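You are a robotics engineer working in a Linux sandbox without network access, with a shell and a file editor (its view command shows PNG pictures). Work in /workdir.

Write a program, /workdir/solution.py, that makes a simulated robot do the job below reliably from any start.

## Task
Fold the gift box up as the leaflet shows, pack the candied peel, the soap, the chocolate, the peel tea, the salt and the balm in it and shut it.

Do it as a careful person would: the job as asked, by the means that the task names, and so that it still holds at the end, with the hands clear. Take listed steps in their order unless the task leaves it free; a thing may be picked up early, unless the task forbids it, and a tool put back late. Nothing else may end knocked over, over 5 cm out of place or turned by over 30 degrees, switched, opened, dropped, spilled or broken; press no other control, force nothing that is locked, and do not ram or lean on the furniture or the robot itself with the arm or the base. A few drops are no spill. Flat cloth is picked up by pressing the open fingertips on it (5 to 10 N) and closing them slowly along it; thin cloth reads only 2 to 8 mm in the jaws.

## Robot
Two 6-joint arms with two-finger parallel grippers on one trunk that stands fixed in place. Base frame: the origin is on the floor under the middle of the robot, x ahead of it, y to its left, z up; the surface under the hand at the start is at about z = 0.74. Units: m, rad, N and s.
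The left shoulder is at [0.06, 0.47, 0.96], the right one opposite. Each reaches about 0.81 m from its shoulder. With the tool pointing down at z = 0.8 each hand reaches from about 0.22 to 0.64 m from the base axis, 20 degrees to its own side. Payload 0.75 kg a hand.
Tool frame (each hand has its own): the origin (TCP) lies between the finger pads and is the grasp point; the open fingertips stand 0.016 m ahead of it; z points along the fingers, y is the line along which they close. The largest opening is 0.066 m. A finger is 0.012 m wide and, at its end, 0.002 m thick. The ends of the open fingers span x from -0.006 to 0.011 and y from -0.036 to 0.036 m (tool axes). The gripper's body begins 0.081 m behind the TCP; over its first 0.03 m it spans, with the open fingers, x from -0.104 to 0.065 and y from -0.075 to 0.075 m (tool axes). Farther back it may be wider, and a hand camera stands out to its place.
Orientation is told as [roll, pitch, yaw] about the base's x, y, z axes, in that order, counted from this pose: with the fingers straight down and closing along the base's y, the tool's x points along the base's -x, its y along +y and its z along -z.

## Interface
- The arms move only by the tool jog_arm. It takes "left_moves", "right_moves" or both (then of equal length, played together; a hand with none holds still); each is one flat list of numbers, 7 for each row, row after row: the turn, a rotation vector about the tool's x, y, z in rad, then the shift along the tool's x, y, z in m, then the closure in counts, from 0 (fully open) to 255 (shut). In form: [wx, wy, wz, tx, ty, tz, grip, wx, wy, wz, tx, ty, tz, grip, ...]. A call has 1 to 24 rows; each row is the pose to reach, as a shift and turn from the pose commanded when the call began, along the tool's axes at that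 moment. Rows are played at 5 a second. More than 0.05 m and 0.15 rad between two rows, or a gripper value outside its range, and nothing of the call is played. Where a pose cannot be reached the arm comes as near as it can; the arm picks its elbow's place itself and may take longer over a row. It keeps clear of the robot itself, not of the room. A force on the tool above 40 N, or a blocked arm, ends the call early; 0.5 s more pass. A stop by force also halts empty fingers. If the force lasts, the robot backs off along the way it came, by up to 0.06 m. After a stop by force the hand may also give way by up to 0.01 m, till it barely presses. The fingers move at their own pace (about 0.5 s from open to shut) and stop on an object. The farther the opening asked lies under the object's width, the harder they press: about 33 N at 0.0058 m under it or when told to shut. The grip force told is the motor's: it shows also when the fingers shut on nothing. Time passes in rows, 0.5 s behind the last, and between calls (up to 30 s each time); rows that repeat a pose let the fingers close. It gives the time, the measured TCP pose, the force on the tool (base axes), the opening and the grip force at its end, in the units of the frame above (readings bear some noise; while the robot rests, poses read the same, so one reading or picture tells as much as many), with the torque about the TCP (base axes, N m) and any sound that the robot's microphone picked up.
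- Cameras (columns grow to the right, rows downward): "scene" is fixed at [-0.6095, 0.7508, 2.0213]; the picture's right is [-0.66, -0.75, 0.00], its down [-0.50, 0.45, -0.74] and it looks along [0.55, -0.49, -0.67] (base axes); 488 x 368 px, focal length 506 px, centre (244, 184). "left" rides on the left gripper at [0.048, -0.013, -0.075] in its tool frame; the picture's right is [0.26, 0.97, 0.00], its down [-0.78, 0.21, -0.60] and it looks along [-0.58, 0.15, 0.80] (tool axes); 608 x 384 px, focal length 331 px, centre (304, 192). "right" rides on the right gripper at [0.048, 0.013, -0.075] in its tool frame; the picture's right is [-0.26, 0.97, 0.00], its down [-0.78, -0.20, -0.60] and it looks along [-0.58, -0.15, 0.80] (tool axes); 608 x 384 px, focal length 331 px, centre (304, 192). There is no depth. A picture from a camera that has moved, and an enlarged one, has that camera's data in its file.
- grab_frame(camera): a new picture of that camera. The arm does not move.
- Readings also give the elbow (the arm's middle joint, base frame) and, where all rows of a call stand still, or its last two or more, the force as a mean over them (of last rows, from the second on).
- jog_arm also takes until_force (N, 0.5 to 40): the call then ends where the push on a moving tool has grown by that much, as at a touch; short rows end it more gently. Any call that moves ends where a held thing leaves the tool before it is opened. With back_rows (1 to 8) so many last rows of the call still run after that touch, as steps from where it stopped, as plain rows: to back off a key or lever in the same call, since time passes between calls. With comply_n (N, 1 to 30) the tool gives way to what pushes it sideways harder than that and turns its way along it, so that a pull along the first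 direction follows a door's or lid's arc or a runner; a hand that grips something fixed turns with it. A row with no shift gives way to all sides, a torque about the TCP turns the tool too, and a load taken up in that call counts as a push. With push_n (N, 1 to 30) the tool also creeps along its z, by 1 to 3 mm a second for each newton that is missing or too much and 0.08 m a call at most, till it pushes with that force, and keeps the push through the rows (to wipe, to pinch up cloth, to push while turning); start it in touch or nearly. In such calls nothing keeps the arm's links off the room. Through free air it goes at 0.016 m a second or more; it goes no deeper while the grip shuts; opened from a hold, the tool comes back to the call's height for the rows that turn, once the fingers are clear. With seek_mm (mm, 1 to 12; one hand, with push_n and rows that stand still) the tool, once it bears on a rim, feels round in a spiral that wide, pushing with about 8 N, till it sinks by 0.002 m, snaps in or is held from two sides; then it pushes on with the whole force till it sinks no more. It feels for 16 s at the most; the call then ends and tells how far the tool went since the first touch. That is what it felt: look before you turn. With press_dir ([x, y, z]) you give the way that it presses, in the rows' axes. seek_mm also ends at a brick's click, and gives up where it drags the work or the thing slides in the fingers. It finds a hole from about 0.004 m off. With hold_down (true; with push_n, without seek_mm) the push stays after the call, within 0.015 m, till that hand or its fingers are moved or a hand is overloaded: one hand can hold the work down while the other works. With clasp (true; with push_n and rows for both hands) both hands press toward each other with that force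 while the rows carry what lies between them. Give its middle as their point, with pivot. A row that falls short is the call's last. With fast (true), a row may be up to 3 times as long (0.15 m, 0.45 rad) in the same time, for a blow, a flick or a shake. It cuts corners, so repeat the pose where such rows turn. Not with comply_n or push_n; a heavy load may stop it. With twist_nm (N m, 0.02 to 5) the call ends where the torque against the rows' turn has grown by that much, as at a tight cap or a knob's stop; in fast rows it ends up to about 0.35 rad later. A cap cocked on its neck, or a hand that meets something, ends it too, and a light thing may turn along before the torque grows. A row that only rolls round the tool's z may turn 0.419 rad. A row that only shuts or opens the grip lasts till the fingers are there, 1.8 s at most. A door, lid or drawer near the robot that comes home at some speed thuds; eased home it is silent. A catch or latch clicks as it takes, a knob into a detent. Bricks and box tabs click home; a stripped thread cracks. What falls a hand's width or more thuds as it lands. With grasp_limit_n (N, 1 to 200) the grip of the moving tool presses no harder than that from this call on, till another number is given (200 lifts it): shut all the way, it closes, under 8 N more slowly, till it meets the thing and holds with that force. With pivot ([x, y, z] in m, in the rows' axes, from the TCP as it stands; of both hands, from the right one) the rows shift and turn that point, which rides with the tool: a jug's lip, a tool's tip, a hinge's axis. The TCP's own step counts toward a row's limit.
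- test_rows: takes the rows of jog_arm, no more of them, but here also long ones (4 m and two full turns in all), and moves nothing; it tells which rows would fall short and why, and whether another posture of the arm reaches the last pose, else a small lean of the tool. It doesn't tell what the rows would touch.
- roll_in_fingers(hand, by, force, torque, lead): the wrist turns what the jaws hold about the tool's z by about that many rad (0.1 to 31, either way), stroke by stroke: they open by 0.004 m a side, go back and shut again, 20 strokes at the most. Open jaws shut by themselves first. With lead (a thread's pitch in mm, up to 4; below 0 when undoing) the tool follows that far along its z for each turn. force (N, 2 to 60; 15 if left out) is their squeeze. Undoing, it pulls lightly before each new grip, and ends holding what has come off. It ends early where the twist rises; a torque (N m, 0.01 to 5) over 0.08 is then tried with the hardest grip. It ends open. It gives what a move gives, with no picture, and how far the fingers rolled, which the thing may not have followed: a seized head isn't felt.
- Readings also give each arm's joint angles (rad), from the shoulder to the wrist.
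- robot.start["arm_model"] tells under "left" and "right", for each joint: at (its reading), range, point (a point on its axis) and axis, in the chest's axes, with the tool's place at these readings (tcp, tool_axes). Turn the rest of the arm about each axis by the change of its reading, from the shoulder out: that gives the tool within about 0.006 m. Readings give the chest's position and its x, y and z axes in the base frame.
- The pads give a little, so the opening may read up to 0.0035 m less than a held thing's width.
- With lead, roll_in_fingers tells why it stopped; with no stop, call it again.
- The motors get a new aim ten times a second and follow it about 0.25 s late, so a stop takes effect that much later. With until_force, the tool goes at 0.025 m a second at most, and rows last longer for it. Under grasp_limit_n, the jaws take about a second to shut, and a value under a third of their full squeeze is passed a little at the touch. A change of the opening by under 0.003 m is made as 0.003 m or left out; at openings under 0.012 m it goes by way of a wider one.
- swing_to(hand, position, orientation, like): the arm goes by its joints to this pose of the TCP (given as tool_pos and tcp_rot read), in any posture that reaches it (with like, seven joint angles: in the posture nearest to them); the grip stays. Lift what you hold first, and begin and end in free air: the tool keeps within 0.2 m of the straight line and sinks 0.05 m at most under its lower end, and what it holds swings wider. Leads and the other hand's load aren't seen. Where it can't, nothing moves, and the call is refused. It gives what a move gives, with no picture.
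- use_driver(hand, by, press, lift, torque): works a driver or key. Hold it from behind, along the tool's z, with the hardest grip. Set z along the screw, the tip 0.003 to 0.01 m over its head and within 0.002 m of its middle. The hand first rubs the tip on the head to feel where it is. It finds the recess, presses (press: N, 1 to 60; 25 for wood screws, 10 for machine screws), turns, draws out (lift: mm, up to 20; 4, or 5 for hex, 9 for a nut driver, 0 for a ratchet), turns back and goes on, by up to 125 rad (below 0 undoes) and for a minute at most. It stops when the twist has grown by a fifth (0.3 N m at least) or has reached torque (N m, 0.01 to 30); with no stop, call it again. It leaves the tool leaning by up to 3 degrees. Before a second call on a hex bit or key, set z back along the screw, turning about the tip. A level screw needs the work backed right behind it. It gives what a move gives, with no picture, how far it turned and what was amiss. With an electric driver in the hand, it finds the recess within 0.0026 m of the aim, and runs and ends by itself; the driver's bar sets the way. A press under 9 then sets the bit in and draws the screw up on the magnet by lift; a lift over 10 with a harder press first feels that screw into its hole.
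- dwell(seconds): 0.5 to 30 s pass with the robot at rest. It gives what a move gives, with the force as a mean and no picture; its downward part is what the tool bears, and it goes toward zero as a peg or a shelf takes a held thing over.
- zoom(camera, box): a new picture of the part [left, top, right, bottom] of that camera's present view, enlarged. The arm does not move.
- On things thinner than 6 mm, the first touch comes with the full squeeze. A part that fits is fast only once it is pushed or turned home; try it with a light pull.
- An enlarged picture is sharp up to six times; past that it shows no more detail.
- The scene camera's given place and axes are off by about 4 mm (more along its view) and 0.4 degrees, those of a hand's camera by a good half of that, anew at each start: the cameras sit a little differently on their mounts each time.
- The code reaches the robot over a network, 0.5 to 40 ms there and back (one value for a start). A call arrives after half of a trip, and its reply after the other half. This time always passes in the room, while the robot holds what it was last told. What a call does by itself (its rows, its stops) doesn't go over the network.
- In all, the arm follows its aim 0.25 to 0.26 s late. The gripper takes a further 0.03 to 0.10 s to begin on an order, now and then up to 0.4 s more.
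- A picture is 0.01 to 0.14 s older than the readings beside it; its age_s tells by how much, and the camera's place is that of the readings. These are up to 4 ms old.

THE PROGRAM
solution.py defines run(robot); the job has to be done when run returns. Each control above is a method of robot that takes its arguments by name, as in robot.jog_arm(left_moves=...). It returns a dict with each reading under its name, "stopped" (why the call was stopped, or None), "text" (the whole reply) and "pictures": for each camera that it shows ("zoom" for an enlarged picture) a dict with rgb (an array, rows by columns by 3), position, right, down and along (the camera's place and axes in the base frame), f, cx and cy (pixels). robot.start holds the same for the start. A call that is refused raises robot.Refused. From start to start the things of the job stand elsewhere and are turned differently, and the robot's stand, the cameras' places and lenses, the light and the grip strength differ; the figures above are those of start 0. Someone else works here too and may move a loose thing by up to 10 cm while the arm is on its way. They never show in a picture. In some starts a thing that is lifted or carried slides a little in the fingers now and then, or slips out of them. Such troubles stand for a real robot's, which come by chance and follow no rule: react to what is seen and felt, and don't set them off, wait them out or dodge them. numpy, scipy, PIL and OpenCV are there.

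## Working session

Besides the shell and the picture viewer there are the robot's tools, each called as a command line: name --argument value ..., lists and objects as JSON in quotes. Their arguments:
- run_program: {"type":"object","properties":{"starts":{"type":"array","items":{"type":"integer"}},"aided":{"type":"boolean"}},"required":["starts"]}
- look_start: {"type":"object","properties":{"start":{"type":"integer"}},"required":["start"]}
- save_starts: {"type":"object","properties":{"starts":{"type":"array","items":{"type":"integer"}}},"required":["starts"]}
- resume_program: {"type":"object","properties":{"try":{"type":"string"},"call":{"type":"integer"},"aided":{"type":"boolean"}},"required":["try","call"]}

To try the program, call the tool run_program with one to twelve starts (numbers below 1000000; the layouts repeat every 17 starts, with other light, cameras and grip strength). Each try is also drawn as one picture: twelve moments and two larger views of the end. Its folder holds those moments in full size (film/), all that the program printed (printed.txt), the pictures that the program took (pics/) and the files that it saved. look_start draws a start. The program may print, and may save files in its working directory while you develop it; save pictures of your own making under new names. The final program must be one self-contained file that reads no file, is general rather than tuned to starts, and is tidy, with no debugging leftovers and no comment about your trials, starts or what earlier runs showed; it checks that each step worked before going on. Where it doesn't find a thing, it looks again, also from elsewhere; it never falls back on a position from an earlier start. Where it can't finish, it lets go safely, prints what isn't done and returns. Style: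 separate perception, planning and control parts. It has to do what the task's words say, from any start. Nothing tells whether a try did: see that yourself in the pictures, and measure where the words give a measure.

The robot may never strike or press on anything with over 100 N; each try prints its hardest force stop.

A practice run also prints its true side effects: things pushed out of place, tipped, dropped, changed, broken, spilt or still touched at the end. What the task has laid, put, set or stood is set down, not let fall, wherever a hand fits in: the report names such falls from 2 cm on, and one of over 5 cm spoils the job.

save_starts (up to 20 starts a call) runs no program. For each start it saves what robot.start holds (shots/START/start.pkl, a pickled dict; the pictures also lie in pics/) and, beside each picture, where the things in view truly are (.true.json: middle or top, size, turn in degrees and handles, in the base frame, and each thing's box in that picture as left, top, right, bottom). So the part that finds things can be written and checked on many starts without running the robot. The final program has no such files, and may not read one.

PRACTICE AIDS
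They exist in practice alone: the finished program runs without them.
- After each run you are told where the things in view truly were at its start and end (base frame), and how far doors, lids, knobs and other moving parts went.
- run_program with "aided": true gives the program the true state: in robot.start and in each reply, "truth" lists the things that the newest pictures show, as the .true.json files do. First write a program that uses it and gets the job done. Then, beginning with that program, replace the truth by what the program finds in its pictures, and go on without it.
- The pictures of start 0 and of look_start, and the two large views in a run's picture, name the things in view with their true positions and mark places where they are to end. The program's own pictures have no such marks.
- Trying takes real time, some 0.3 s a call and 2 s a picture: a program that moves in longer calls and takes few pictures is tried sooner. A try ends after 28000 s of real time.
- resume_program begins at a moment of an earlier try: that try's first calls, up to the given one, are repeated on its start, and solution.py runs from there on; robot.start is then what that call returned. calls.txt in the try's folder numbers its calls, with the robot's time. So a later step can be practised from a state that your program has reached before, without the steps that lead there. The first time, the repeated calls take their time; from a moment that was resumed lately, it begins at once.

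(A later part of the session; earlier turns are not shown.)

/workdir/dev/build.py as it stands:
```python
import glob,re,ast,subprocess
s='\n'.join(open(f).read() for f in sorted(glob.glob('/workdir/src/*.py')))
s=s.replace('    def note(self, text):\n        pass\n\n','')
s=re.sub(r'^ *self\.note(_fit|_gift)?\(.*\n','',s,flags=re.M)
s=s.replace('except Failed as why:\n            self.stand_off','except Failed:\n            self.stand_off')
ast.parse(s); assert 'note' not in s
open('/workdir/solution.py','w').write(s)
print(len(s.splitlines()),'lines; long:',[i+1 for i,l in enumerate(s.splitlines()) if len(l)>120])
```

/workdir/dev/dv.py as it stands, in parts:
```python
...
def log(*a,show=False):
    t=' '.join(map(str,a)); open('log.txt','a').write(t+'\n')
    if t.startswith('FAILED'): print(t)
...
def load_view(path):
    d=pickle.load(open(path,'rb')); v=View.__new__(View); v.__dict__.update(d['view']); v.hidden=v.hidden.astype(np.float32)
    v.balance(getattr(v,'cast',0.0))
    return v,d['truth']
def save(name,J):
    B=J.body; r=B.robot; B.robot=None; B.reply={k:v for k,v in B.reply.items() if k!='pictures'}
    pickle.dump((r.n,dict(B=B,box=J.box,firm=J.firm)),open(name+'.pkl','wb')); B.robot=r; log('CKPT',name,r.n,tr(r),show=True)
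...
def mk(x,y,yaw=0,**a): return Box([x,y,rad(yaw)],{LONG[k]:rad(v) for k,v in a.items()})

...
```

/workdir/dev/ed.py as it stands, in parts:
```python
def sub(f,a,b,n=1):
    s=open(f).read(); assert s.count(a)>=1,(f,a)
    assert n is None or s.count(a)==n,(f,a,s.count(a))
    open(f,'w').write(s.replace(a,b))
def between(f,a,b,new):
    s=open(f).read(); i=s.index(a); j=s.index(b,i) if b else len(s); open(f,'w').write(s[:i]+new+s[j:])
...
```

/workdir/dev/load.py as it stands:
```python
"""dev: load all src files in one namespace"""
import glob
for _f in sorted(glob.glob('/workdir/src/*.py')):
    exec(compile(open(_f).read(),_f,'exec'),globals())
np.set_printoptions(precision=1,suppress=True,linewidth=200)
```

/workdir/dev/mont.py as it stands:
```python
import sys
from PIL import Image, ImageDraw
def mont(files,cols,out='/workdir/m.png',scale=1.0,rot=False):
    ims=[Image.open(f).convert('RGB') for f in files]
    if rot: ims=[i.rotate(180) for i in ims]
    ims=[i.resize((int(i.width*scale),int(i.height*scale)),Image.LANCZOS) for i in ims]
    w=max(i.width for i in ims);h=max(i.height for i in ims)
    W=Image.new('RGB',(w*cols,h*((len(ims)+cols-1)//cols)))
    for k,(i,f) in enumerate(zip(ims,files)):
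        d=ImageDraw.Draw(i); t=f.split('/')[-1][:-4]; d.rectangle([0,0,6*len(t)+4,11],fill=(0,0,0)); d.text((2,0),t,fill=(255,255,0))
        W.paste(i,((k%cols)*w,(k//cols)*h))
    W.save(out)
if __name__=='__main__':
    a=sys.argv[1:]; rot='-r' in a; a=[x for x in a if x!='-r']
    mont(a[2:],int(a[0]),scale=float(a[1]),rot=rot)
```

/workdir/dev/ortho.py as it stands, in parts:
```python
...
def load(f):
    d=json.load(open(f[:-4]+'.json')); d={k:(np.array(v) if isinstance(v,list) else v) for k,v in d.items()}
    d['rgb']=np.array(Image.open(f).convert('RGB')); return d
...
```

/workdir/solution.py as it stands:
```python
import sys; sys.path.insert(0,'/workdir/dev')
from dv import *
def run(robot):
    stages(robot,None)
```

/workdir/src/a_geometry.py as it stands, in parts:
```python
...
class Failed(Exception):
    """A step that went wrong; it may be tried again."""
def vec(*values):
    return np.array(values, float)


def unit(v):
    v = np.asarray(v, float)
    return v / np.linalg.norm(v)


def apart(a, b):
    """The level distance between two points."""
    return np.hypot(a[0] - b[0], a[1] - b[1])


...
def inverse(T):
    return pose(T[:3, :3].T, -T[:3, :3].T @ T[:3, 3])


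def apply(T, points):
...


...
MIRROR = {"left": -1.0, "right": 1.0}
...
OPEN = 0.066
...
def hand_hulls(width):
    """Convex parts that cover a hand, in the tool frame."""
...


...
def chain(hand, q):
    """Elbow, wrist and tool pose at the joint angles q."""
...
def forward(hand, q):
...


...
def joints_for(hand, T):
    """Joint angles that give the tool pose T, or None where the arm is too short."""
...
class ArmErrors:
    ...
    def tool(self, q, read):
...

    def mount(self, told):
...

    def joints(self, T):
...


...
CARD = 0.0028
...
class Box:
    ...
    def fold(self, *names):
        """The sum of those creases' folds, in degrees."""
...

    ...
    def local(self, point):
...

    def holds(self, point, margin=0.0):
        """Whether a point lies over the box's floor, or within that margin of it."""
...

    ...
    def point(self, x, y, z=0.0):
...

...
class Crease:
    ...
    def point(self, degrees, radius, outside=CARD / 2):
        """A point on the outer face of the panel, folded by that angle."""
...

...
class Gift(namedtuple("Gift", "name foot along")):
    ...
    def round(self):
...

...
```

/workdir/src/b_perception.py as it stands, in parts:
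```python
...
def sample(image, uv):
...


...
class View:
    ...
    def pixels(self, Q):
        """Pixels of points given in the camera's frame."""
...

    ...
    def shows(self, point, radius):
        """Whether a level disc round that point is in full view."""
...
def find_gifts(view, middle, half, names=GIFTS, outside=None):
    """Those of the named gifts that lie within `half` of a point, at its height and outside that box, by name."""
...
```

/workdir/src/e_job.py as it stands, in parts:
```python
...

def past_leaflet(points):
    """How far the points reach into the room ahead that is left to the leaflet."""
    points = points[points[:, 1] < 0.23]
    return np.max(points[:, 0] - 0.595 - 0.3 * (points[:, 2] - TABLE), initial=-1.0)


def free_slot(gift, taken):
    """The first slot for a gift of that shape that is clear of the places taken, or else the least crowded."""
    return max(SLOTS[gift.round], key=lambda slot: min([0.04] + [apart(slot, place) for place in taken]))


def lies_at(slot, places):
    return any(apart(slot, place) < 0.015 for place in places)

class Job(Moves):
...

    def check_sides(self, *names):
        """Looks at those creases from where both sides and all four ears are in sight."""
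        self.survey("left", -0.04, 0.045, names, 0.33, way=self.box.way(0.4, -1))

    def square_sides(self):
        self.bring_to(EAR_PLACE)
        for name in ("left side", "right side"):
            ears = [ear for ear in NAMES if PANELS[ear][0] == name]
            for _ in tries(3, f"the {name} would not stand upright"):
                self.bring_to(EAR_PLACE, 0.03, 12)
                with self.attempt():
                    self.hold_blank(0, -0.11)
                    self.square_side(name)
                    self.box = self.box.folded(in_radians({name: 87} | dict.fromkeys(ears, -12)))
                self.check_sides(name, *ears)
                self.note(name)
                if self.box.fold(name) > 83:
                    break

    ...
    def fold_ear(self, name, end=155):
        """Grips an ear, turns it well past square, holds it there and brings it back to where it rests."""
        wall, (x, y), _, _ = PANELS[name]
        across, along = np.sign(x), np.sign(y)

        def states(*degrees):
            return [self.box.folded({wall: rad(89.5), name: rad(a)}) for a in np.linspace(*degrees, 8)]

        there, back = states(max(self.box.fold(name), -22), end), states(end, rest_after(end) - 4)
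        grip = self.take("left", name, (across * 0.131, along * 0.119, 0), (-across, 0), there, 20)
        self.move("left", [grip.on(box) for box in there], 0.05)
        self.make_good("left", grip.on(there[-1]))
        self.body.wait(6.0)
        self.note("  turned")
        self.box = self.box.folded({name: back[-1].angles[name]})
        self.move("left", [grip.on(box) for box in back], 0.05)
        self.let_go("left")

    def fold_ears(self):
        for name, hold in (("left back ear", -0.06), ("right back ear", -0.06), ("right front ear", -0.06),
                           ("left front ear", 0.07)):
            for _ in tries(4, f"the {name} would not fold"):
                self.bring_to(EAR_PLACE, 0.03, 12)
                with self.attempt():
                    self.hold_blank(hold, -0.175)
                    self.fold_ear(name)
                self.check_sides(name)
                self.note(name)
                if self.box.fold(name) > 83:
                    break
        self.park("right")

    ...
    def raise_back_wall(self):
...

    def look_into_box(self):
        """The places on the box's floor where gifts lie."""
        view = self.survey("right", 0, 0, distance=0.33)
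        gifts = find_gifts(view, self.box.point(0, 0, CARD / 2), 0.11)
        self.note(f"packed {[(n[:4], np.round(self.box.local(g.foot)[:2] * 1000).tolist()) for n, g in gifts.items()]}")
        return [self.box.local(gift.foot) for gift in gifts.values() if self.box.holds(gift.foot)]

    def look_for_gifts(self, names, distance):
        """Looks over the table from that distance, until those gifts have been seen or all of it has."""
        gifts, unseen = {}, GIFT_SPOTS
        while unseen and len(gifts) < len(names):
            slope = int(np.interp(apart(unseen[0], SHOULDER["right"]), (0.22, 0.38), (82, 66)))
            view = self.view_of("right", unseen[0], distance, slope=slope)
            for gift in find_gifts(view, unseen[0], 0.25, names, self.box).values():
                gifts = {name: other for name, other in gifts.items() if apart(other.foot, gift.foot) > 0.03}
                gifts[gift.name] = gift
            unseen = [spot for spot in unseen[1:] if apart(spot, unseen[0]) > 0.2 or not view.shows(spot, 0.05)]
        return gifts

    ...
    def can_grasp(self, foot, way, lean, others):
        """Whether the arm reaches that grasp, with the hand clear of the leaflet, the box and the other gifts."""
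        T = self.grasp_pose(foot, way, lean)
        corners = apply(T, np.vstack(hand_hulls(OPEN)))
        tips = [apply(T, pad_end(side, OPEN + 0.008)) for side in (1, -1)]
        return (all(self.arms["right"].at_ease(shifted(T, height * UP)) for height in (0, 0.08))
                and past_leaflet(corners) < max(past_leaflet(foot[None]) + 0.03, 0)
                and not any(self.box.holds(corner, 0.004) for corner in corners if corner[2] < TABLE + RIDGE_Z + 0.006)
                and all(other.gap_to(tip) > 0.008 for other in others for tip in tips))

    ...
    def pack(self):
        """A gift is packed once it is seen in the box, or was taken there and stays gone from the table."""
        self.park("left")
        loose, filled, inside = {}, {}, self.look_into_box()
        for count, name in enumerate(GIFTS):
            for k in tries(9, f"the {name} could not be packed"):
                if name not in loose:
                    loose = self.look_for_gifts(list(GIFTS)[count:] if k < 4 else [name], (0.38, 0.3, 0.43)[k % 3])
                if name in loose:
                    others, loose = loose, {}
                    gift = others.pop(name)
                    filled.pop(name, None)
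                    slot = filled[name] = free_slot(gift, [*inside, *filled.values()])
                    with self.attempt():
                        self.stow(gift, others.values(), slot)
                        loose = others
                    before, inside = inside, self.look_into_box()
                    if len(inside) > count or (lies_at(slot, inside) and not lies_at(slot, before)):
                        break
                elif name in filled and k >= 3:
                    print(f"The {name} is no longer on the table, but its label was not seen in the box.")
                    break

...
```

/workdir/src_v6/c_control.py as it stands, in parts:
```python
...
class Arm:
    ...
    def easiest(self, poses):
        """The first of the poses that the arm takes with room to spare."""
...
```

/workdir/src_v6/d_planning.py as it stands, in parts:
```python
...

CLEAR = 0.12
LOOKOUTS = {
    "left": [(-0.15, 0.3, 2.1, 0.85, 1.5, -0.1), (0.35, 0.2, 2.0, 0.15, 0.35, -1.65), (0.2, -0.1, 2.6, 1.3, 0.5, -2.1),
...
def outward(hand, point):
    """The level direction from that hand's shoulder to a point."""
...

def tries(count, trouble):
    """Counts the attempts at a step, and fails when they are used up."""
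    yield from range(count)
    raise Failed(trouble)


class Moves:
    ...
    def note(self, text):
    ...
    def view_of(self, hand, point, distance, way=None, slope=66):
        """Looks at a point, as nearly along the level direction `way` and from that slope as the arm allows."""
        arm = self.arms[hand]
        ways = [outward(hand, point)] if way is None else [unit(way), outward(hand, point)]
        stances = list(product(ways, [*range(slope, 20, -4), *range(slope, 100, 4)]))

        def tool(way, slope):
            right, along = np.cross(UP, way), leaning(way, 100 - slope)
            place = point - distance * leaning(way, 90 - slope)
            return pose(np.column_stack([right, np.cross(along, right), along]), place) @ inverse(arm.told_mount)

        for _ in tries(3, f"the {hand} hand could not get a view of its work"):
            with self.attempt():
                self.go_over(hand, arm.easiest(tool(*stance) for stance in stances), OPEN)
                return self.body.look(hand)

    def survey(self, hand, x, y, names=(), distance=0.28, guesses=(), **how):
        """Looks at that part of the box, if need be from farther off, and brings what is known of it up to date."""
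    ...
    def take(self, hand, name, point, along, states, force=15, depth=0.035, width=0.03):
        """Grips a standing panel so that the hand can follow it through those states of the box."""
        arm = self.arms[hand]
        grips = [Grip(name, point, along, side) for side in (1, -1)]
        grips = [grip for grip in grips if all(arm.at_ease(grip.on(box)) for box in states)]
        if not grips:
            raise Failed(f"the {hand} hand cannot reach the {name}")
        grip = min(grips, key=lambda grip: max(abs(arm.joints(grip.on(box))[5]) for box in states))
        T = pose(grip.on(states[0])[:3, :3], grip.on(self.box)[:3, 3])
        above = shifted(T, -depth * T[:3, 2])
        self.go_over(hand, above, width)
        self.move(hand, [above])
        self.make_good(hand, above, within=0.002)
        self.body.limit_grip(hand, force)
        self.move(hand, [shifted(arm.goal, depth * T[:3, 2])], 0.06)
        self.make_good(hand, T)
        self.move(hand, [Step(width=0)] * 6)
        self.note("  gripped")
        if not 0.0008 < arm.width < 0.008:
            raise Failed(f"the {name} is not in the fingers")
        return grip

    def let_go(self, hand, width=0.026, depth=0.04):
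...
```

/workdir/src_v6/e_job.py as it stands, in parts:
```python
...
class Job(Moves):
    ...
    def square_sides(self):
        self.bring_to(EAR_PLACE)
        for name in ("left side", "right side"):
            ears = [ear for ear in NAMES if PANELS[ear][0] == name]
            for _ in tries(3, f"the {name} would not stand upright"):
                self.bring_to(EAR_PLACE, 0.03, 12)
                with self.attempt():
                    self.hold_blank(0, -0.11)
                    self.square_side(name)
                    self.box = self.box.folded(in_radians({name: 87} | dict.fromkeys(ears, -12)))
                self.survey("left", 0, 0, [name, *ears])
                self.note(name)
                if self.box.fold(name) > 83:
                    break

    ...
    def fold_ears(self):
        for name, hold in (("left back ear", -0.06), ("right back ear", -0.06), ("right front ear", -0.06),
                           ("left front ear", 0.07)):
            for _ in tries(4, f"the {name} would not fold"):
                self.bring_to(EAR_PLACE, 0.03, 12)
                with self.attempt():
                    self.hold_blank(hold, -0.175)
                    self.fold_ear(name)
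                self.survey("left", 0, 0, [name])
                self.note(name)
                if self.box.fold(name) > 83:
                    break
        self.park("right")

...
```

```bash
cd /workdir/dev && cat > an_s.py <<'E'
from dv import *
ims=[]
for n in (946,949,952,959):
    v,t=load_view(f'/workdir/runs/113_start404/view{n:04d}.pkl')
    print(n,np.round(v.q,2),np.round(v.read[:3,3],3),np.round(v.camera[:3,3],3),np.round(v.read[:3,2],2))
    Image.fromarray(v.rgb).save(f'/tmp/s{n}.png')
    print([ (x['name'],x.get('centre')) for x in t if 'gift box' not in x['name']])
for q in ([-0.31, -0.23, 2.23, 0.02, 1.43, -0.23],[-0.23, 0.08, 1.85, 0.02, 1.42, -0.18],[-0.14, 0.32, 1.55, 0.02, 1.31, -0.23]):
    print(np.round(forward('right',vec(*q))[:3,3],3))
E
python3 an_s.py; cd ..; grep -A3 "STOP 953" runs/113_start404/log.txt | cut -c1-300; python3 dev/mont.py 2 1.0 /tmp/s946.png /tmp/s949.png /tmp/s952.png /tmp/s959.png; grep -E "^(88[7-9]|89[0-9]|9[0-9][0-9]|10[0-5][0-9]) " runs/113_start404/track.txt | sed -E 's/ d=.* F=/ F=/' | cut -c1-90 | head -70
```

```text
946 [-0.1 -0.2  2.2  0.   1.4 -0.2] [ 0.3 -0.5  0.9] [ 0.2 -0.5  1. ] [-0.3  0.1 -0.9]
[('candied peel', [0.417, -0.045, 0.752]), ('soap', [0.437, -0.241, 0.749]), ('chocolate', [0.509, -0.238, 0.748]), ('peel tea', [0.384, -0.36, 0.749]), ('salt', [0.473, -0.399, 0.749]), ('balm', [0.543, -0.327, 0.748])]
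949 [ 0.1  0.6  1.1  0.   1.5 -0.2] [ 0.6 -0.4  0.9] [ 0.5 -0.4  1. ] [-0.1  0.  -1. ]
[('candied peel', [0.417, -0.045, 0.752]), ('soap', [0.437, -0.241, 0.749]), ('chocolate', [0.509, -0.238, 0.748]), ('peel tea', [0.384, -0.36, 0.749]), ('salt', [0.473, -0.399, 0.749]), ('balm', [0.543, -0.327, 0.748])]
952 [-0.3 -0.2  2.2  0.   1.4 -0.2] [ 0.3 -0.5  0.9] [ 0.2 -0.5  1. ] [-0.3  0.1 -1. ]
[('candied peel', [0.417, -0.045, 0.752]), ('soap', [0.437, -0.241, 0.749]), ('chocolate', [0.509, -0.238, 0.748]), ('peel tea', [0.384, -0.36, 0.749]), ('salt', [0.473, -0.399, 0.749]), ('balm', [0.543, -0.327, 0.748])]
959 [-0.1  0.3  1.6  0.   1.3 -0.2] [ 0.5 -0.5  0.9] [ 0.4 -0.5  1. ] [-0.  0. -1.]
[('candied peel', [0.417, -0.045, 0.752]), ('soap', [0.437, -0.241, 0.749]), ('chocolate', [0.509, -0.238, 0.748]), ('peel tea', [0.384, -0.36, 0.749]), ('salt', [0.473, -0.399, 0.749]), ('balm', [0.543, -0.327, 0.748])]
[ 0.3 -0.5  0.9]
[ 0.4 -0.5  1. ]
[ 0.5 -0.5  0.9]
  STOP 953 stopped in row 6 (right hand): the force on the tool passed its limit at 50 N (the reading
[1056] glance soap far=[ 435.1 -239. ] near=[ 434.4 -241.5] true=[0.437, -0.241, 0.749]
[1066]   picked: R w=51.8 sq=4 F=2 e=[-0.9 -1.  -2.7] | 
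[1071]   down: R w=51.8 sq=4 F=4 e=[-1.8  0.7 -2.4] | 
887 r q=[0.55, -0.01, 2.0, 0.03, 1.19, -0.23] F=[5, 4, 0] push=[0, 0, 0] w=66.0 | 
890 r q=[0.42, 0.05, 1.94, 0.03, 1.2, -0.23] F=[-6, -2, 0] push=[0, 0, 0] w=66.0 | 
893 r q=[0.51, -0.11, 2.12, 0.03, 1.23, -0.23] F=[6, 2, 0] push=[0, 0, 0] w=66.0 | 
896 r q=[0.36, -0.09, 2.1, 0.03, 1.19, -0.23] F=[-5, -2, -1] push=[0, 0, 0] w=66.0 | 
899 r q=[0.67, -0.13, 2.13, 0.03, 1.25, -0.23] F=[4, 4, -2] push=[0, 0, 0] w=66.0 | 
902 r q=[0.23, -0.03, 2.03, 0.03, 1.18, -0.23] F=[-6, -2, -1] push=[0, 0, 0] w=66.0 | 
905 r q=[0.65, -0.18, 2.17, 0.03, 1.36, -0.23] F=[5, 4, 0] push=[0, 0, 0] w=66.0 | 
908 r q=[0.33, -0.18, 2.18, 0.03, 1.36, -0.23] F=[6, 3, 0] push=[0, 0, 0] w=66.0 | 
911 r q=[0.92, -0.1, 2.11, 0.03, 1.19, -0.23] F=[-3, -4, -1] push=[0, 0, 0] w=66.0 | 
914 r q=[0.16, -0.16, 2.16, 0.03, 1.31, -0.23] F=[7, 0, -1] push=[0, 0, 0] w=66.0 | 
917 r q=[0.67, 0.62, 1.05, 0.03, 1.51, -0.23] F=[-9, -7, -2] push=[0, 0, 0] w=66.0 | 
920 r q=[0.02, -0.06, 2.07, 0.02, 1.18, -0.23] F=[7, 1, 0] push=[0, 0, 0] w=66.0 | 
923 r q=[0.77, 0.61, 1.08, 0.03, 1.5, -0.23] F=[-5, -3, 0] push=[0, 0, 0] w=66.0 | 
926 r q=[0.04, -0.25, 2.25, 0.03, 1.44, -0.23] F=[5, 1, 1] push=[0, 0, 0] w=66.0 | 
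929 r q=[0.54, 0.7, 0.95, 0.03, 1.47, -0.23] F=[-11, -7, -1] push=[0, 0, 0] w=66.0 | 
932 r q=[0.34, 0.76, 0.82, 0.03, 1.61, -0.23] F=[-13, -6, -2] push=[0, 0, 0] w=66.0 | 
935 r q=[-0.1, -0.16, 2.16, 0.02, 1.31, -0.23] F=[6, 1, 0] push=[0, 0, 0] w=66.0 | 
938 r q=[0.21, 0.64, 1.02, 0.03, 1.52, -0.23] F=[-11, -2, -2] push=[0, 0, 0] w=66.0 | 
941 r q=[0.46, 0.78, 0.8, 0.03, 1.54, -0.23] F=[-13, -7, -2] push=[0, 0, 0] w=66.0 | 
944 r q=[-0.14, -0.24, 2.24, 0.03, 1.44, -0.23] F=[5, -1, 1] push=[0, 0, 0] w=66.0 | 
947 r q=[0.08, 0.59, 1.11, 0.02, 1.48, -0.23] F=[-11, -1, -2] push=[0, 0, 0] w=66.0 | 
950 r q=[-0.31, -0.23, 2.23, 0.02, 1.43, -0.23] F=[6, -1, 0] push=[0, 0, 0] w=66.0 | 
954 r q=[-0.23, 0.08, 1.85, 0.02, 1.42, -0.18] F=[0, 2, 4] push=[0, 0, 0] w=65.3 | 
955 r q=[-0.23, 0.04, 1.76, 0.02, 1.55, -0.18] F=[1, 0, -4] push=[0, 0, 0] w=66.0 | 
957 r q=[-0.14, 0.32, 1.55, 0.02, 1.31, -0.23] F=[-7, 1, -1] push=[0, 0, 0] w=66.0 | 
960 r q=[0.55, -0.27, 1.87, 0.03, 1.58, -0.23] F=[5, 4, 2] push=[0, 0, 0] w=66.0 | 
963 r q=[0.32, -0.26, 1.86, 0.03, 1.58, -0.23] F=[-5, -2, -4] push=[0, 0, 0] w=66.0 | 
966 r q=[0.76, -0.37, 1.95, 0.03, 1.62, -0.23] F=[4, 4, 2] push=[0, 0, 0] w=66.0 | 
969 r q=[0.53, -0.38, 1.92, 0.03, 1.85, -0.23] F=[0, 0, -3] push=[0, 0, 0] w=66.0 | 
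972 r q=[0.16, -0.37, 1.93, 0.03, 1.75, -0.23] F=[-2, 0, -1] push=[0, 0, 0] w=66.0 | 
975 r q=[0.17, 0.09, 1.47, 0.03, 1.62, -0.23] F=[-7, -1, -3] push=[0, 0, 0] w=66.0 | 
978 r q=[0.67, 0.4, 1.03, 0.03, 1.76, -0.23] F=[-8, -6, -5] push=[0, 0, 0] w=66.0 | 
981 r q=[0.82, 0.27, 1.22, 0.03, 1.69, -0.23] F=[8, 8, 3] push=[0, 0, 0] w=66.0 | 
984 r q=[0.49, 0.51, 0.85, 0.03, 1.83, -0.23] F=[-11, -5, -6] push=[0, 0, 0] w=66.0 | 
987 r q=[1.07, -0.05, 1.65, 0.03, 1.59, -0.23] F=[4, 6, 3] push=[0, 0, 0] w=66.0 | 
990 r q=[-0.08, -0.32, 1.92, 0.02, 1.59, -0.23] F=[6, 0, 3] push=[0, 0, 0] w=66.0 | 
993 r q=[0.38, 0.43, 1.06, 0.03, 1.56, -0.23] F=[-10, -3, -3] push=[0, 0, 0] w=66.0 | 
996 r q=[-0.31, -0.4, 1.94, 0.03, 1.89, -0.23] F=[5, 0, 2] push=[0, 0, 0] w=66.0 | 
999 r q=[0.01, 0.36, 1.09, 0.02, 1.73, -0.23] F=[-10, -1, -4] push=[0, 0, 0] w=66.0 | 
1002 r q=[-0.13, 0.38, 1.06, 0.02, 1.74, -0.23] F=[-10, 1, -5] push=[0, 0, 0] w=66.0 | 
1005 r q=[0.55, -0.18, 1.94, 0.03, 1.42, -0.23] F=[6, 4, 2] push=[0, 0, 0] w=66.0 | 
1008 r q=[0.32, -0.18, 1.94, 0.03, 1.42, -0.23] F=[-6, -2, -2] push=[0, 0, 0] w=66.0 | 
1011 r q=[0.57, -0.32, 2.04, 0.03, 1.56, -0.23] F=[5, 3, 1] push=[0, 0, 0] w=66.0 | 
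1014 r q=[0.29, -0.31, 2.04, 0.03, 1.56, -0.23] F=[-6, -1, -3] push=[0, 0, 0] w=66.0 | 
1017 r q=[0.85, -0.3, 2.03, 0.03, 1.52, -0.23] F=[-2, -3, -1] push=[0, 0, 0] w=66.0 | 
1020 r q=[0.11, -0.1, 1.86, 0.02, 1.43, -0.23] F=[-6, 0, -2] push=[0, 0, 0] w=66.0 | 
1023 r q=[0.22, -0.35, 2.07, 0.03, 1.73, -0.23] F=[6, 0, 2] push=[0, 0, 0] w=66.0 | 
1026 r q=[0.67, 0.47, 1.07, 0.03, 1.65, -0.23] F=[-9, -6, -3] push=[0, 0, 0] w=66.0 | 
1029 r q=[0.87, 0.25, 1.41, 0.03, 1.53, -0.23] F=[7, 8, 1] push=[0, 0, 0] w=66.0 | 
1032 r q=[0.49, 0.58, 0.89, 0.03, 1.72, -0.23] F=[-11, -6, -4] push=[0, 0, 0] w=66.0 | 
1035 r q=[0.34, 0.6, 0.85, 0.03, 1.73, -0.23] F=[-13, -4, -4] push=[0, 0, 0] w=66.0 | 
1038 r q=[-0.09, -0.29, 2.03, 0.02, 1.5, -0.23] F=[5, 0, 2] push=[0, 0, 0] w=66.0 | 
1041 r q=[-0.14, -0.36, 2.07, 0.03, 1.73, -0.23] F=[6, -1, 1] push=[0, 0, 0] w=66.0 | 
1044 r q=[0.26, 0.56, 0.94, 0.03, 1.61, -0.23] F=[-11, -3, -3] push=[0, 0, 0] w=66.0 | 
1047 r q=[0.14, 0.66, 0.75, 0.02, 1.78, -0.23] F=[-15, -1, -3] push=[0, 0, 0] w=66.0 | 
1050 r q=[-0.13, 0.3, 1.34, 0.02, 1.55, -0.23] F=[10, 0, 2] push=[0, 0, 0] w=66.0 | 
1053 r q=[0.57, 0.29, 1.91, -0.03, 0.73, 0.26] F=[6, 3, -2] push=[0, 0, 0] w=66.0 | 
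1054 r q=[0.57, 0.34, 1.94, -0.04, 0.65, 0.26] F=[1, 0, 4] push=[0, 0, 0] w=66.0 | 
1058 r q=[0.57, 0.48, 1.9, -0.09, 0.56, 0.41] F=[-5, -4, 3] push=[0, 0, 0] w=66.0 | 
1059 r q=[0.56, 0.48, 1.91, -0.09, 0.55, 0.41] F=[3, 2, 1] push=[0, 0, 0] w=66.0 | 
```

View /workdir/m.png

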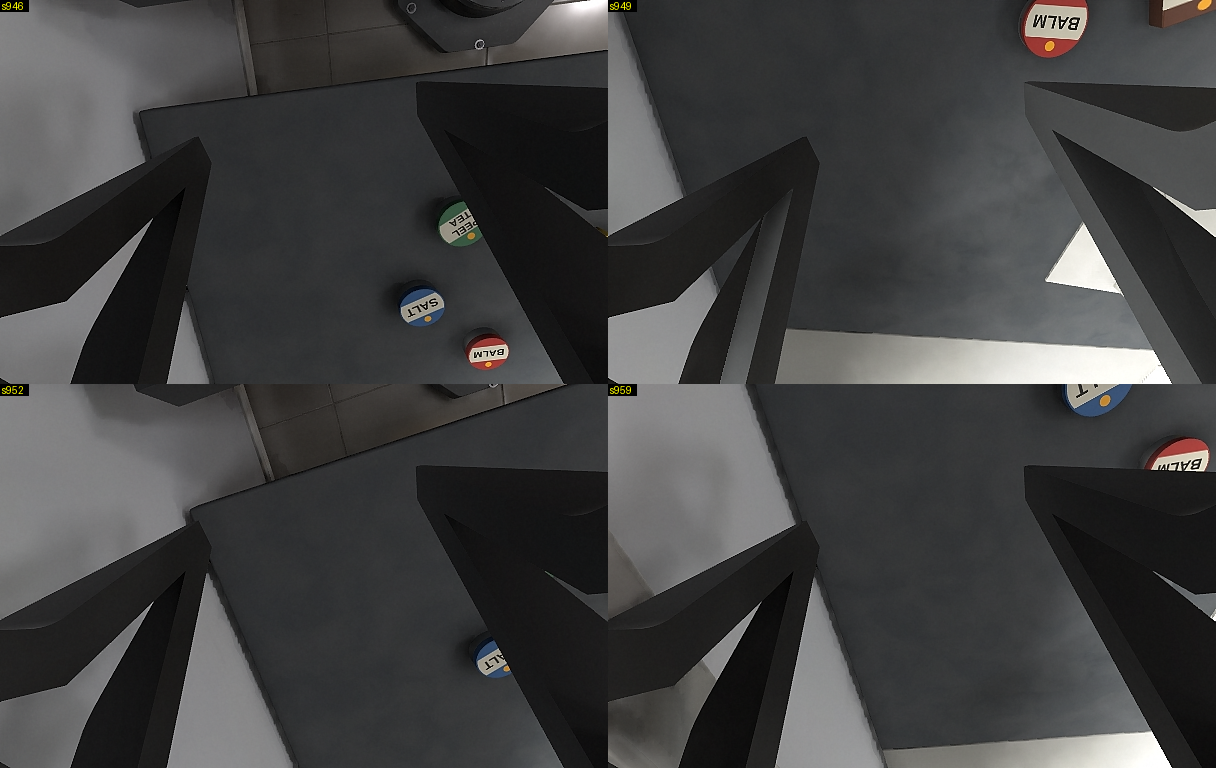

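```bash
cd /workdir/dev && cat > an_s.py <<'E'
from dv import *
import glob
def hit(v,u,w):
    d=v.camera[:3,:3]@np.r_[(vec(u,w)-v.centre)/v.f,1]; o=v.camera[:3,3]; return (o+d*(TABLE-o[2])/d[2])*1000
v,t=load_view('/workdir/runs/113_start404/view0952.pkl'); print(hit(v,190,128),hit(v,297,383))
v,t=load_view('/workdir/runs/113_start404/view0959.pkl'); print(hit(v,145,5),hit(v,275,365),hit(v,560,348))
for q in ([-0.31, -0.23, 2.23, 0.02, 1.43, -0.23],[-0.23, 0.08, 1.85, 0.02, 1.42, -0.18],[-0.14, 0.32, 1.55, 0.02, 1.31, -0.23],[-0.31, -0.4, 1.94, 0.03, 1.89, -0.23]):
    T=forward('right',vec(*q)); print(T[:3,3]*1000, apply(T,np.vstack(hand_hulls(OPEN)))[:,1].min()*1000)
for h in HANDS:
    qs=[joints_for(h,PARKED[h])]+[vec(*q) for q in LOOKOUTS[h]]+[joints_for(h,PARKED[h])]
    P=np.vstack([np.vstack([apply(forward(h,a+t*(b-a)),np.vstack(hand_hulls(OPEN))),*chain(h,a+t*(b-a))[:2]]) for a,b in zip(qs,qs[1:]) for t in np.linspace(0,1,10)])
    print(h,P.min(0)*1000,P.max(0)*1000)
# extents in all tracked runs
for d in sorted(glob.glob('/workdir/runs/1[01]*')):
    if not os.path.exists(d+'/track.txt'): continue
    ext={}
    for l in open(d+'/track.txt'):
        m=re.match(r'(\d+) (\w) q=(\[.*?\])',l); h='left' if m[2]=='l' else 'right'; q=vec(*eval(m[3]))
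        P=np.vstack([apply(forward(h,q),np.vstack(hand_hulls(OPEN))),*chain(h,q)[:2]]); ext.setdefault(h,[]).append(P)
    print(d[14:],{h:(int(np.vstack(P)[:,1].min()*1000),int(np.vstack(P)[:,1].max()*1000),int(np.vstack(P)[:,0].max()*1000)) for h,P in ext.items()})
ys=[]
for f in glob.glob('/workdir/shots/*/**/*scene*.true.json',recursive=True):
    T=json.load(open(f)); T=T if isinstance(T,list) else T.get('things',T)
    ys+=[(x['centre'][1],x['centre'][0],f.split('/')[3],x['name']) for x in T if x['name'] in GIFTS]
print(sorted(ys)[:8])
E
python3 an_s.py
```

```text
[ 250.  -636.5  740. ] [ 571.3 -640.3  740. ]
[ 446.7 -639.   740. ] [ 941.9 -635.5  740. ] [ 952.2 -210.1  740. ]
[ 256.9 -528.9  949.5] -619.5279965725007
[ 375.2 -539.8  953.6] -624.820777442346
[ 486.2 -526.2  938.2] -607.01939749173
[ 234.1 -519.8 1077.4] -611.0443194697646
left [  11.7 -100.4  823.1] [ 579.9  576.7 1265.8]
right [  28.6 -497.   816.7] [ 599.    94.2 1265.9]
102_start205 {'right': (-440, 59, 469), 'left': (-22, 489, 467)}
103_start205 {'right': (-440, 62, 476), 'left': (-22, 489, 469)}
104_start214 {'left': (-100, 576, 658), 'right': (-520, 128, 637)}
104_start215 {'left': (-100, 576, 666), 'right': (-496, 128, 677)}
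104_start216 {'left': (-100, 576, 660), 'right': (-496, 130, 624)}
104_start217 {'left': (-100, 576, 668), 'right': (-496, 128, 630)}
104_start218 {'left': (-100, 576, 661), 'right': (-496, 127, 659)}
104_start219 {'left': (-101, 576, 653), 'right': (-608, 125, 712)}
104_start220 {'left': (-100, 576, 659), 'right': (-496, 131, 681)}
104_start221 {'left': (-100, 576, 662), 'right': (-616, 132, 719)}
104_start222 {'left': (-103, 576, 664), 'right': (-496, 121, 631)}
104_start223 {'left': (-100, 576, 663), 'right': (-496, 123, 637)}
105_start214 {'left': (285, 467, 439), 'right': (-520, 90, 649)}
106_start214 {'left': (285, 467, 439), 'right': (-606, 91, 715)}
107_start214 {'left': (-19, 493, 471), 'right': (-606, 89, 712)}
108_start222 {'left': (278, 466, 440), 'right': (-515, 85, 625)}
110_start304 {'left': (-100, 576, 616), 'right': (-496, 126, 599)}
110_start308 {'left': (-100, 576, 623), 'right': (-496, 125, 599)}
113_start400 {'left': (-100, 576, 621), 'right': (-496, 128, 599)}
113_start401 {'left': (-100, 576, 619), 'right': (-496, 121, 599)}
113_start402 {'left': (-100, 576, 619), 'right': (-496, 124, 599)}
113_start403 {'left': (-100, 576, 623), 'right': (-496, 130, 599)}
113_start404 {'left': (-100, 576, 665), 'right': (-624, 126, 684)}
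113_start405 {'left': (-100, 576, 619), 'right': (-496, 125, 599)}
113_start406 {'left': (-103, 576, 659), 'right': (-496, 119, 630)}
113_start407 {'left': (-100, 576, 667), 'right': (-496, 131, 682)}
[(-0.428, 0.474, '5', 'balm'), (-0.412, 0.543, '7', 'balm'), (-0.406, 0.313, '6', 'peel tea'), (-0.405, 0.421, '0', 'salt'), (-0.399, 0.473, '13', 'salt'), (-0.399, 0.574, '10', 'balm'), (-0.396, 0.442, '10', 'salt'), (-0.395, 0.556, '3', 'balm')]
```

```bash
cd /workdir/dev && cat > an_s.py <<'E'
from dv import *
import glob
C=[]
for d in sorted(glob.glob('/workdir/runs/1[01]*')+glob.glob('/workdir/runs/09[5-9]*')):
    if not os.path.exists(d+'/log.txt'): continue
    L=[l for l in open(d+'/log.txt') if ' packed ' in l]
    if not L: continue
    l=L[-1]; m=re.match(r'\[(\d+)\] (.*): \(([-\d.]+),([-\d.]+),([-\d.]+)\) (.*)sh=',l)
    f=d+f'/view{int(m[1]):04d}.pkl'
    if not os.path.exists(f): continue
    v,t=load_view(f); box=mk(float(m[3])/1000,float(m[4])/1000,float(m[5]),**{k:float(v) for k,v in re.findall(r'(\w+)=(-?\d+)',m[6])})
    C.append((d,v,box))
print(len(C))
def margins(v,box,dx,dy,back):
    D=cv2.distanceTransform(np.pad(np.uint8(v.hidden<0.5),1),cv2.DIST_L2,3)[1:-1,1:-1]
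    cam=v.camera.copy(); aim=box.point(0,0); cam[:3,3]+=box.way(dx,dy)+back*unit(cam[:3,3]-aim)
    out=[]; wall=[]
    for s in SLOTS[False]+SLOTS[True]:
        P=np.array([box.point(s[0]+a,s[1]+b,GIFT_HEIGHT) for a,b in ((-0.028,0),(0.028,0),(-0.024,0.01),(0.024,0.01),(-0.024,-0.01),(0.024,-0.01),(0.013,0.016),(-0.013,0.016),(0.013,-0.016),(-0.013,-0.016))])
        out.append(sample(D,v.pixels(apply(inverse(cam),P))).min())
        e=cam[:3,3]; W=P+(e-P)*(TABLE+0.058-P[:,2:])/(e[2]-P[:,2:]); W=np.array([box.local(w) for w in W])
        wall.append(min((HALF_X-abs(W[:,0])).min(),(W[:,1]+0.070).min())*1000)
    return out,wall
for back in (0,0.04):
  for dx,dy in ((0,0),(0.01,0),(0.02,0),(0.01,0.01),(0.01,0.02),(0.02,0.02),(0.01,-0.01),(0.02,0.03),(0.01,0.03),(0,0.02)):
    R=[margins(v,b,dx,dy,back) for _,v,b in C]
    print(back,dx,dy,np.min([r[0] for r in R],0),np.median([r[0] for r in R],0),np.min([r[1] for r in R],0))
E
python3 an_s.py
```

```text
26
0 0 0 [ 0.  26.7 62.6 31.7  0.  50.1] [ 1.8 33.3 69.4 35.7  5.1 57.6] [19.6 13.1 61.4 33.2 12.2 20.5]
0 0.01 0 [ 4.7 19.  51.7 38.2  0.  60.7] [11.2 25.6 58.5 42.3  0.  68.2] [19.6 14.5 62.8 31.8 13.6 20.5]
0 0.02 0 [13.5 14.3 40.7 44.7  0.  58.3] [20.9 20.5 47.3 49.1  0.  65.5] [19.6 15.9 64.2 30.4 15.  20.5]
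0 0.01 0.01 [ 1.2 28.6 53.3 30.7  0.  58.1] [ 8.3 34.1 60.  35.3  0.  65.5] [21.  14.5 62.8 31.8 13.6 21.9]
0 0.01 0.02 [ 0.  21.3 54.9 23.6  0.  55.6] [ 5.1 30.2 61.5 28.3  1.9 62.7] [22.4 14.5 62.8 31.8 13.6 23.3]
0 0.02 0.02 [ 7.9 13.5 43.6 30.2  0.  56.1] [15.  22.6 50.  35.1  0.  63.9] [22.4 15.9 64.2 30.4 15.  23.3]
0 0.01 -0.01 [ 8.5  9.9 50.2 45.1  0.  63.2] [14.7 17.2 57.  49.4  0.  67.5] [18.2 14.5 62.8 31.8 13.6 19.1]
0 0.02 0.03 [ 5.5  1.3 47.3 23.1  0.  45.5] [12.9 10.8 53.4 29.1  0.  53.7] [23.8 15.9 64.2 30.4 15.  24.7]
0 0.01 0.03 [ 0.   9.4 57.3 16.5  0.5 52.6] [ 3.7 18.7 63.6 21.4  6.3 57. ] [23.8 14.5 62.8 31.8 13.6 24.7]
0 0 0.02 [ 0.  29.  61.5 17.1  6.4 45.1] [ 0.  37.7 67.1 21.7 12.6 52.4] [22.4 13.1 61.4 33.2 12.2 23.3]
0.04 0 0 [ 5.  32.3 66.2 35.4 10.1 54.5] [12.1 39.8 72.5 40.  16.4 62. ] [19.1 11.9 61.  31.8 11.  20. ]
0.04 0.01 0 [13.5 25.8 56.6 41.2  1.2 63.9] [20.6 32.4 63.4 45.6  6.9 71.5] [19.1 13.1 62.3 30.5 12.2 20. ]
0.04 0.02 0 [21.7 19.  46.8 47.2  0.  62.9] [29.2 25.5 53.6 51.7  0.  69.4] [19.1 14.3 63.5 29.3 13.4 20. ]
0.04 0.01 0.01 [10.2 34.1 58.1 34.8  4.5 61.6] [17.8 40.6 64.8 39.6 10.1 69.2] [20.4 13.1 62.3 30.5 12.2 21.2]
0.04 0.01 0.02 [ 8.3 35.2 59.5 28.6  7.7 59.3] [15.2 43.2 66.2 33.5 13.6 67. ] [21.6 13.1 62.3 30.5 12.2 22.5]
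0.04 0.02 0.02 [17.  28.5 49.5 34.3  0.  64.8] [24.  36.9 56.2 40.1  4.5 71.5] [21.6 14.3 63.5 29.3 13.4 22.5]
0.04 0.01 -0.01 [16.5 18.1 55.2 47.6  0.  66. ] [23.5 25.3 62.1 51.8  4.4 70.8] [17.9 13.1 62.3 30.5 12.2 18.8]
0.04 0.02 0.03 [14.4 18.3 52.7 29.8  2.2 55.7] [21.6 27.1 58.7 36.3  8.2 63.3] [22.8 14.3 63.5 29.3 13.4 23.7]
0.04 0.01 0.03 [ 5.5 25.1 61.6 22.5 10.9 57.2] [13.  33.8 67.9 28.2 17.4 62.2] [22.8 13.1 62.3 30.5 12.2 23.7]
0.04 0 0.02 [ 0.  41.6 64.1 22.9 16.6 49.7] [ 6.5 49.4 70.3 27.3 22.8 57.3] [21.6 11.9 61.  31.8 11.  22.5]
```

```bash
cd /workdir/dev && cat ed.py && cat > e_tmp.py <<'E'
from ed import *
sub(J,'''    def check_sides(self, *names):
        """Looks at those creases from where both sides and all four ears are in sight."""
        self.survey("left", -0.04, 0.045, names, 0.33, way=self.box.way(0.4, -1))

''','')
sub(J,'self.check_sides(name, *ears)','self.survey("left", 0, 0, [name, *ears])')
sub(J,'''                self.check_sides(name)
                self.note(name)
                if self.box.fold(name) > 83:''','''                self.survey("left", 0, 0, [name])
                self.note(name)
                if self.box.fold(name) > 76:''')
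sub(J,'''        self.note("  turned")
''','''        self.note("  turned")
        self.check_grip("left", name)
''')
sub(D,'''        if not 0.0008 < arm.width < 0.008:
            raise Failed(f"the {name} is not in the fingers")
        return grip
''','''        self.check_grip(hand, name)
        return grip

    def check_grip(self, hand, name):
        if not 0.0008 < self.arms[hand].width < 0.008:
            raise Failed(f"the {name} is not in the fingers")
''')
sub(D,'''CLEAR = 0.12
''','''CLEAR, SIDE_ROOM = 0.12, 0.585
''')
sub(D,'''def tries(count''','''def within_room(T):
    """Whether a hand in that pose keeps over the table, and so off a wall at its side."""
    return abs(apply(T, np.vstack(hand_hulls(OPEN)))[:, 1]).max() < SIDE_ROOM


def tries(count''')
sub(D,'''        ways = [outward(hand, point)] if way is None else [unit(way), outward(hand, point)]
''','''        ways = [unit(outward(hand, point) - vec(0, swerve * MIRROR[hand], 0)) for swerve in (0, 0.5, 1)]
        ways = ways if way is None else [unit(way), *ways]
''')
sub(D,'''arm.easiest(tool(*stance) for stance in stances)''','''arm.easiest(filter(within_room, (tool(*stance) for stance in stances)))''')
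sub(J,'''                and past_leaflet(corners) < max''','''                and within_room(T) and past_leaflet(corners) < max''')
between(J,'    def look_into_box(self):','    def look_for_gifts','''    def filled_places(self, view):
        """The places on the box's floor where that view shows gifts."""
        gifts = find_gifts(view, self.box.point(0, 0, CARD / 2), 0.11)
        self.note(f"packed {[(n[:4], np.round(self.box.local(g.foot)[:2] * 1000).tolist()) for n, g in gifts.items()]}")
        return [self.box.local(gift.foot) for gift in gifts.values() if self.box.holds(gift.foot)]

    def look_into_box(self, expected):
        """The places in the box where gifts lie; while there are too few, it looks again from elsewhere."""
        places = self.filled_places(self.survey("right", 0, 0, distance=0.33))
        for way, slope in ((None, 66), (self.box.way(1, 0.3), 78)):
            if len(places) < expected:
                view = self.view_of("right", self.box.point(0.01, 0.015), 0.38, way, slope)
                places += [place for place in self.filled_places(view) if not lies_at(place, places)]
        return places

''')
sub(J,'{}, {}, self.look_into_box()','{}, {}, self.look_into_box(0)')
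sub(J,'inside, self.look_into_box()','inside, self.look_into_box(count + 1)')
E
grep -n "MIRROR\b" ../src/a_geometry.py | head -3
```

```text
def sub(f,a,b,n=1):
    s=open(f).read(); assert s.count(a)>=1,(f,a)
    assert n is None or s.count(a)==n,(f,a,s.count(a))
    open(f,'w').write(s.replace(a,b))
def between(f,a,b,new):
    s=open(f).read(); i=s.index(a); j=s.index(b,i) if b else len(s); open(f,'w').write(s[:i]+new+s[j:])
G,P,C,D,J=['/workdir/src/'+n+'.py' for n in ('a_geometry','b_perception','c_control','d_planning','e_job')]
94:MIRROR = {"left": -1.0, "right": 1.0}
160:    s = MIRROR[hand]
175:    s = MIRROR[hand]
```

```bash
cd /workdir/dev && python3 e_tmp.py && cat > an_s.py <<'E'
from dv import *
n,S=pickle.load(open('/workdir/runs/113_start404/raise_back_wall.pkl','rb'))
class T(Job):
    def go_over(s,hand,T,width,height=CLEAR): s.T=T
J=T(S['B']); J.box=S['box']; J.body.look=lambda h:None; J.stand_off=lambda:None
arm=J.arms['right']
for distance in (0.38,0.3,0.43):
    bad=[];ys=[];qs=[]
    for spot in GIFT_SPOTS:
        slope = int(np.interp(apart(spot, SHOULDER["right"]), (0.22, 0.38), (82, 66)))
        try: J.view_of('right',spot,distance,slope=slope)
        except Failed: bad.append(spot[:2]*1000); continue
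        q=arm.joints(J.T); P=np.vstack([apply(J.T,np.vstack(hand_hulls(OPEN))),*chain('right',q)[:2]]); ys.append([P[:,1].min(),P[:,2].min(),past_leaflet(P)]); qs.append(q)
    print(distance,bad,np.min(ys,0)*1000,np.max(ys,0)*1000,np.min(qs,0),np.max(qs,0))
    far=[q for q,y in zip(qs,ys) if y[0]<-0.56]
    print(min(apply(forward('right',(a+b)/2),np.vstack(hand_hulls(OPEN)))[:,1].min() for a in far for b in far))
for way,slope in ((None,66),(J.box.way(1,0.3),78)):
    J.view_of('right',J.box.point(0.01,0.015),0.38,way,slope); print(arm.joints(J.T),J.T[:3,3]*1000,J.T[:3,2]*100)
    v,_=load_view('/workdir/runs/113_start404/view0949.pkl'); v.camera=J.T@arm.errors.mount(arm.told_mount)
    print([[v.shows(J.box.point(*s,GIFT_HEIGHT),r) for r in (0.022,0.028)] for s in SLOTS[False]+SLOTS[True]])
E
python3 an_s.py
```

```text
0.38 [] [-584.6  888.9 -425.1] [-326.2 1011.2   -0.8] [-0.3 -0.8  0.7 -0.   0.4 -0.2] [1.1 0.7 2.4 0.  1.8 0.3]
-0.604036899764525
0.3 [] [-584.5  856.3 -388.5] [-306.   932.2   55.7] [-0.3 -0.8  0.7 -0.   0.4 -0.2] [1.1 0.8 2.7 0.  1.6 0.3]
-0.6118572371823213
0.43 [] [-584.8  916.9 -434.1] [-336.1 1060.6  -37.7] [-0.3 -0.8  0.7  0.   0.5 -0.2] [ 1.1  0.6  2.2  0.   1.9 -0.2]
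-0.6023801843300978
[ 1.   0.3  1.3  0.   1.6 -0.2] [ 307.7  -95.3 1011.8] [ -2.8  -3.9 -99.9]
[[True, True], [True, True], [True, True], [True, True], [True, True], [True, True]]
[1.1 0.6 0.9 0.1 1.8 0.5] [ 283.7  -31.2 1018.7] [-11.2  -3.4 -99.3]
[[True, True], [True, True], [True, True], [True, True], [True, True], [True, True]]
```

```bash
cd /workdir/dev && cat > an_s2.py <<'E'
from dv import *
import glob
R=[]
for f in sorted(glob.glob('/workdir/runs/1[01]*/view*.pkl')):
    d=pickle.load(open(f,'rb'))['view']; P=apply(d['read'],np.vstack(hand_hulls(OPEN)))
    R.append((round(past_leaflet(P)*1000),d['hand'],f[14:],int(d['read'][2,3]*1000)))
R.sort(reverse=True)
print(*[r for r in R if r[1]=='left'][:5],sep='\n'); print(*[r for r in R if r[1]=='right'][:14],sep='\n')
for i in range(17):
    for f in glob.glob(f'/workdir/shots/{i}/**/*scene*.true.json',recursive=True):
        T=json.load(open(f)); T=T if isinstance(T,list) else T.get('things',T)
        print(i,[(x['name'],x.get('centre'),x.get('size'),x.get('yaw')) for x in T if x['name'] not in GIFTS and 'gift box' not in x['name']])
E
python3 an_s2.py
```

```text
(-27, 'left', '104_start221/view0656.pkl', 916)
(-27, 'left', '104_start216/view0668.pkl', 921)
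(-28, 'left', '104_start217/view0670.pkl', 914)
(-28, 'left', '104_start215/view0657.pkl', 913)
(-29, 'left', '104_start222/view0655.pkl', 914)
(45, 'right', '104_start221/view1075.pkl', 933)
(39, 'right', '106_start214/view1474.pkl', 936)
(39, 'right', '104_start221/view1069.pkl', 923)
(38, 'right', '106_start214/view1471.pkl', 923)
(36, 'right', '107_start214/view1326.pkl', 926)
(36, 'right', '104_start219/view0956.pkl', 924)
(36, 'right', '104_start219/view0953.pkl', 924)
(35, 'right', '106_start214/view1309.pkl', 939)
(35, 'right', '106_start214/view1135.pkl', 922)
(34, 'right', '106_start214/view1306.pkl', 924)
(34, 'right', '106_start214/view1300.pkl', 922)
(32, 'right', '107_start214/view1128.pkl', 924)
(32, 'right', '106_start214/view1465.pkl', 923)
(16, 'right', '104_start221/view1054.pkl', 930)
0 []
1 []
2 []
3 []
4 []
5 []
6 []
7 []
8 []
9 []
10 []
11 []
12 []
13 []
14 []
15 []
16 []
```

```bash
cd /workdir/dev && cat > e_tmp.py <<'E'
from ed import *
between(J,'def past_leaflet','def free_slot','')
between(D,'def within_room','def tries','''def past_leaflet(points):
    """How far the points reach into the room ahead that is left to the leaflet."""
    points = points[points[:, 1] < 0.23]
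    return np.max(points[:, 0] - 0.595 - 0.3 * (points[:, 2] - TABLE), initial=-1.0)


def within_room(T, ahead=0.015):
    """Whether a hand in that pose keeps off a wall beside the table and no more than `ahead` in the leaflet's room."""
    corners = apply(T, np.vstack(hand_hulls(OPEN)))
    return abs(corners[:, 1]).max() < SIDE_ROOM and past_leaflet(corners) < ahead


''')
sub(J,'and within_room(T) and past_leaflet(corners) < max(past_leaflet(foot[None]) + 0.03, 0)','and within_room(T, max(past_leaflet(foot[None]) + 0.03, 0))')
E
python3 e_tmp.py && python3 an_s.py; cd .. && python3 dev/build.py && python3 dev/unused.py; awk 'length>120' solution.py; wc -l solution.py; python3 -m pyflakes solution.py 2>/dev/null
```

```text
0.38 [] [-584.6  888.9 -425.1] [-326.2 1011.2   -0.8] [-0.3 -0.8  0.7 -0.   0.4 -0.2] [1.1 0.7 2.4 0.  1.8 0.3]
-0.604036899764525
0.3 [] [-584.5  856.3 -388.5] [-306.   932.2   10.2] [-0.3 -0.8  0.7 -0.2  0.4 -0.2] [1.1 0.8 2.7 0.  1.6 0.5]
-0.6118572371823213
0.43 [] [-584.8  916.9 -434.1] [-336.1 1060.6  -37.7] [-0.3 -0.8  0.7  0.   0.5 -0.2] [ 1.1  0.6  2.2  0.   1.9 -0.2]
-0.6023801843300978
[ 1.   0.3  1.3  0.   1.6 -0.2] [ 307.7  -95.3 1011.8] [ -2.8  -3.9 -99.9]
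[[True, True], [True, True], [True, True], [True, True], [True, True], [True, True]]
[1.1 0.6 0.9 0.1 1.8 0.5] [ 283.7  -31.2 1018.7] [-11.2  -3.4 -99.3]
[[True, True], [True, True], [True, True], [True, True], [True, True], [True, True]]
2017 lines; long: []
unused top run
default never used pose p
default never overridden in_front near
default never overridden _rim_points step
default never used box_mask camera
default never overridden fit_camera reaches
default never overridden likely_cameras count
default never used within_room ahead
default never overridden hide near
default never overridden take depth
default never overridden take width
default never overridden let_go depth
default never overridden square_side end
default never overridden fold_ear end
default never overridden tilt_lid_over end
default never overridden tuck_flap peak
2017 solution.py
```

```bash
cd /workdir && cp -r src src_v7 && cp solution.py dev/final_v7.py && python3 -c "import solution"
```

```text
(no output)
```

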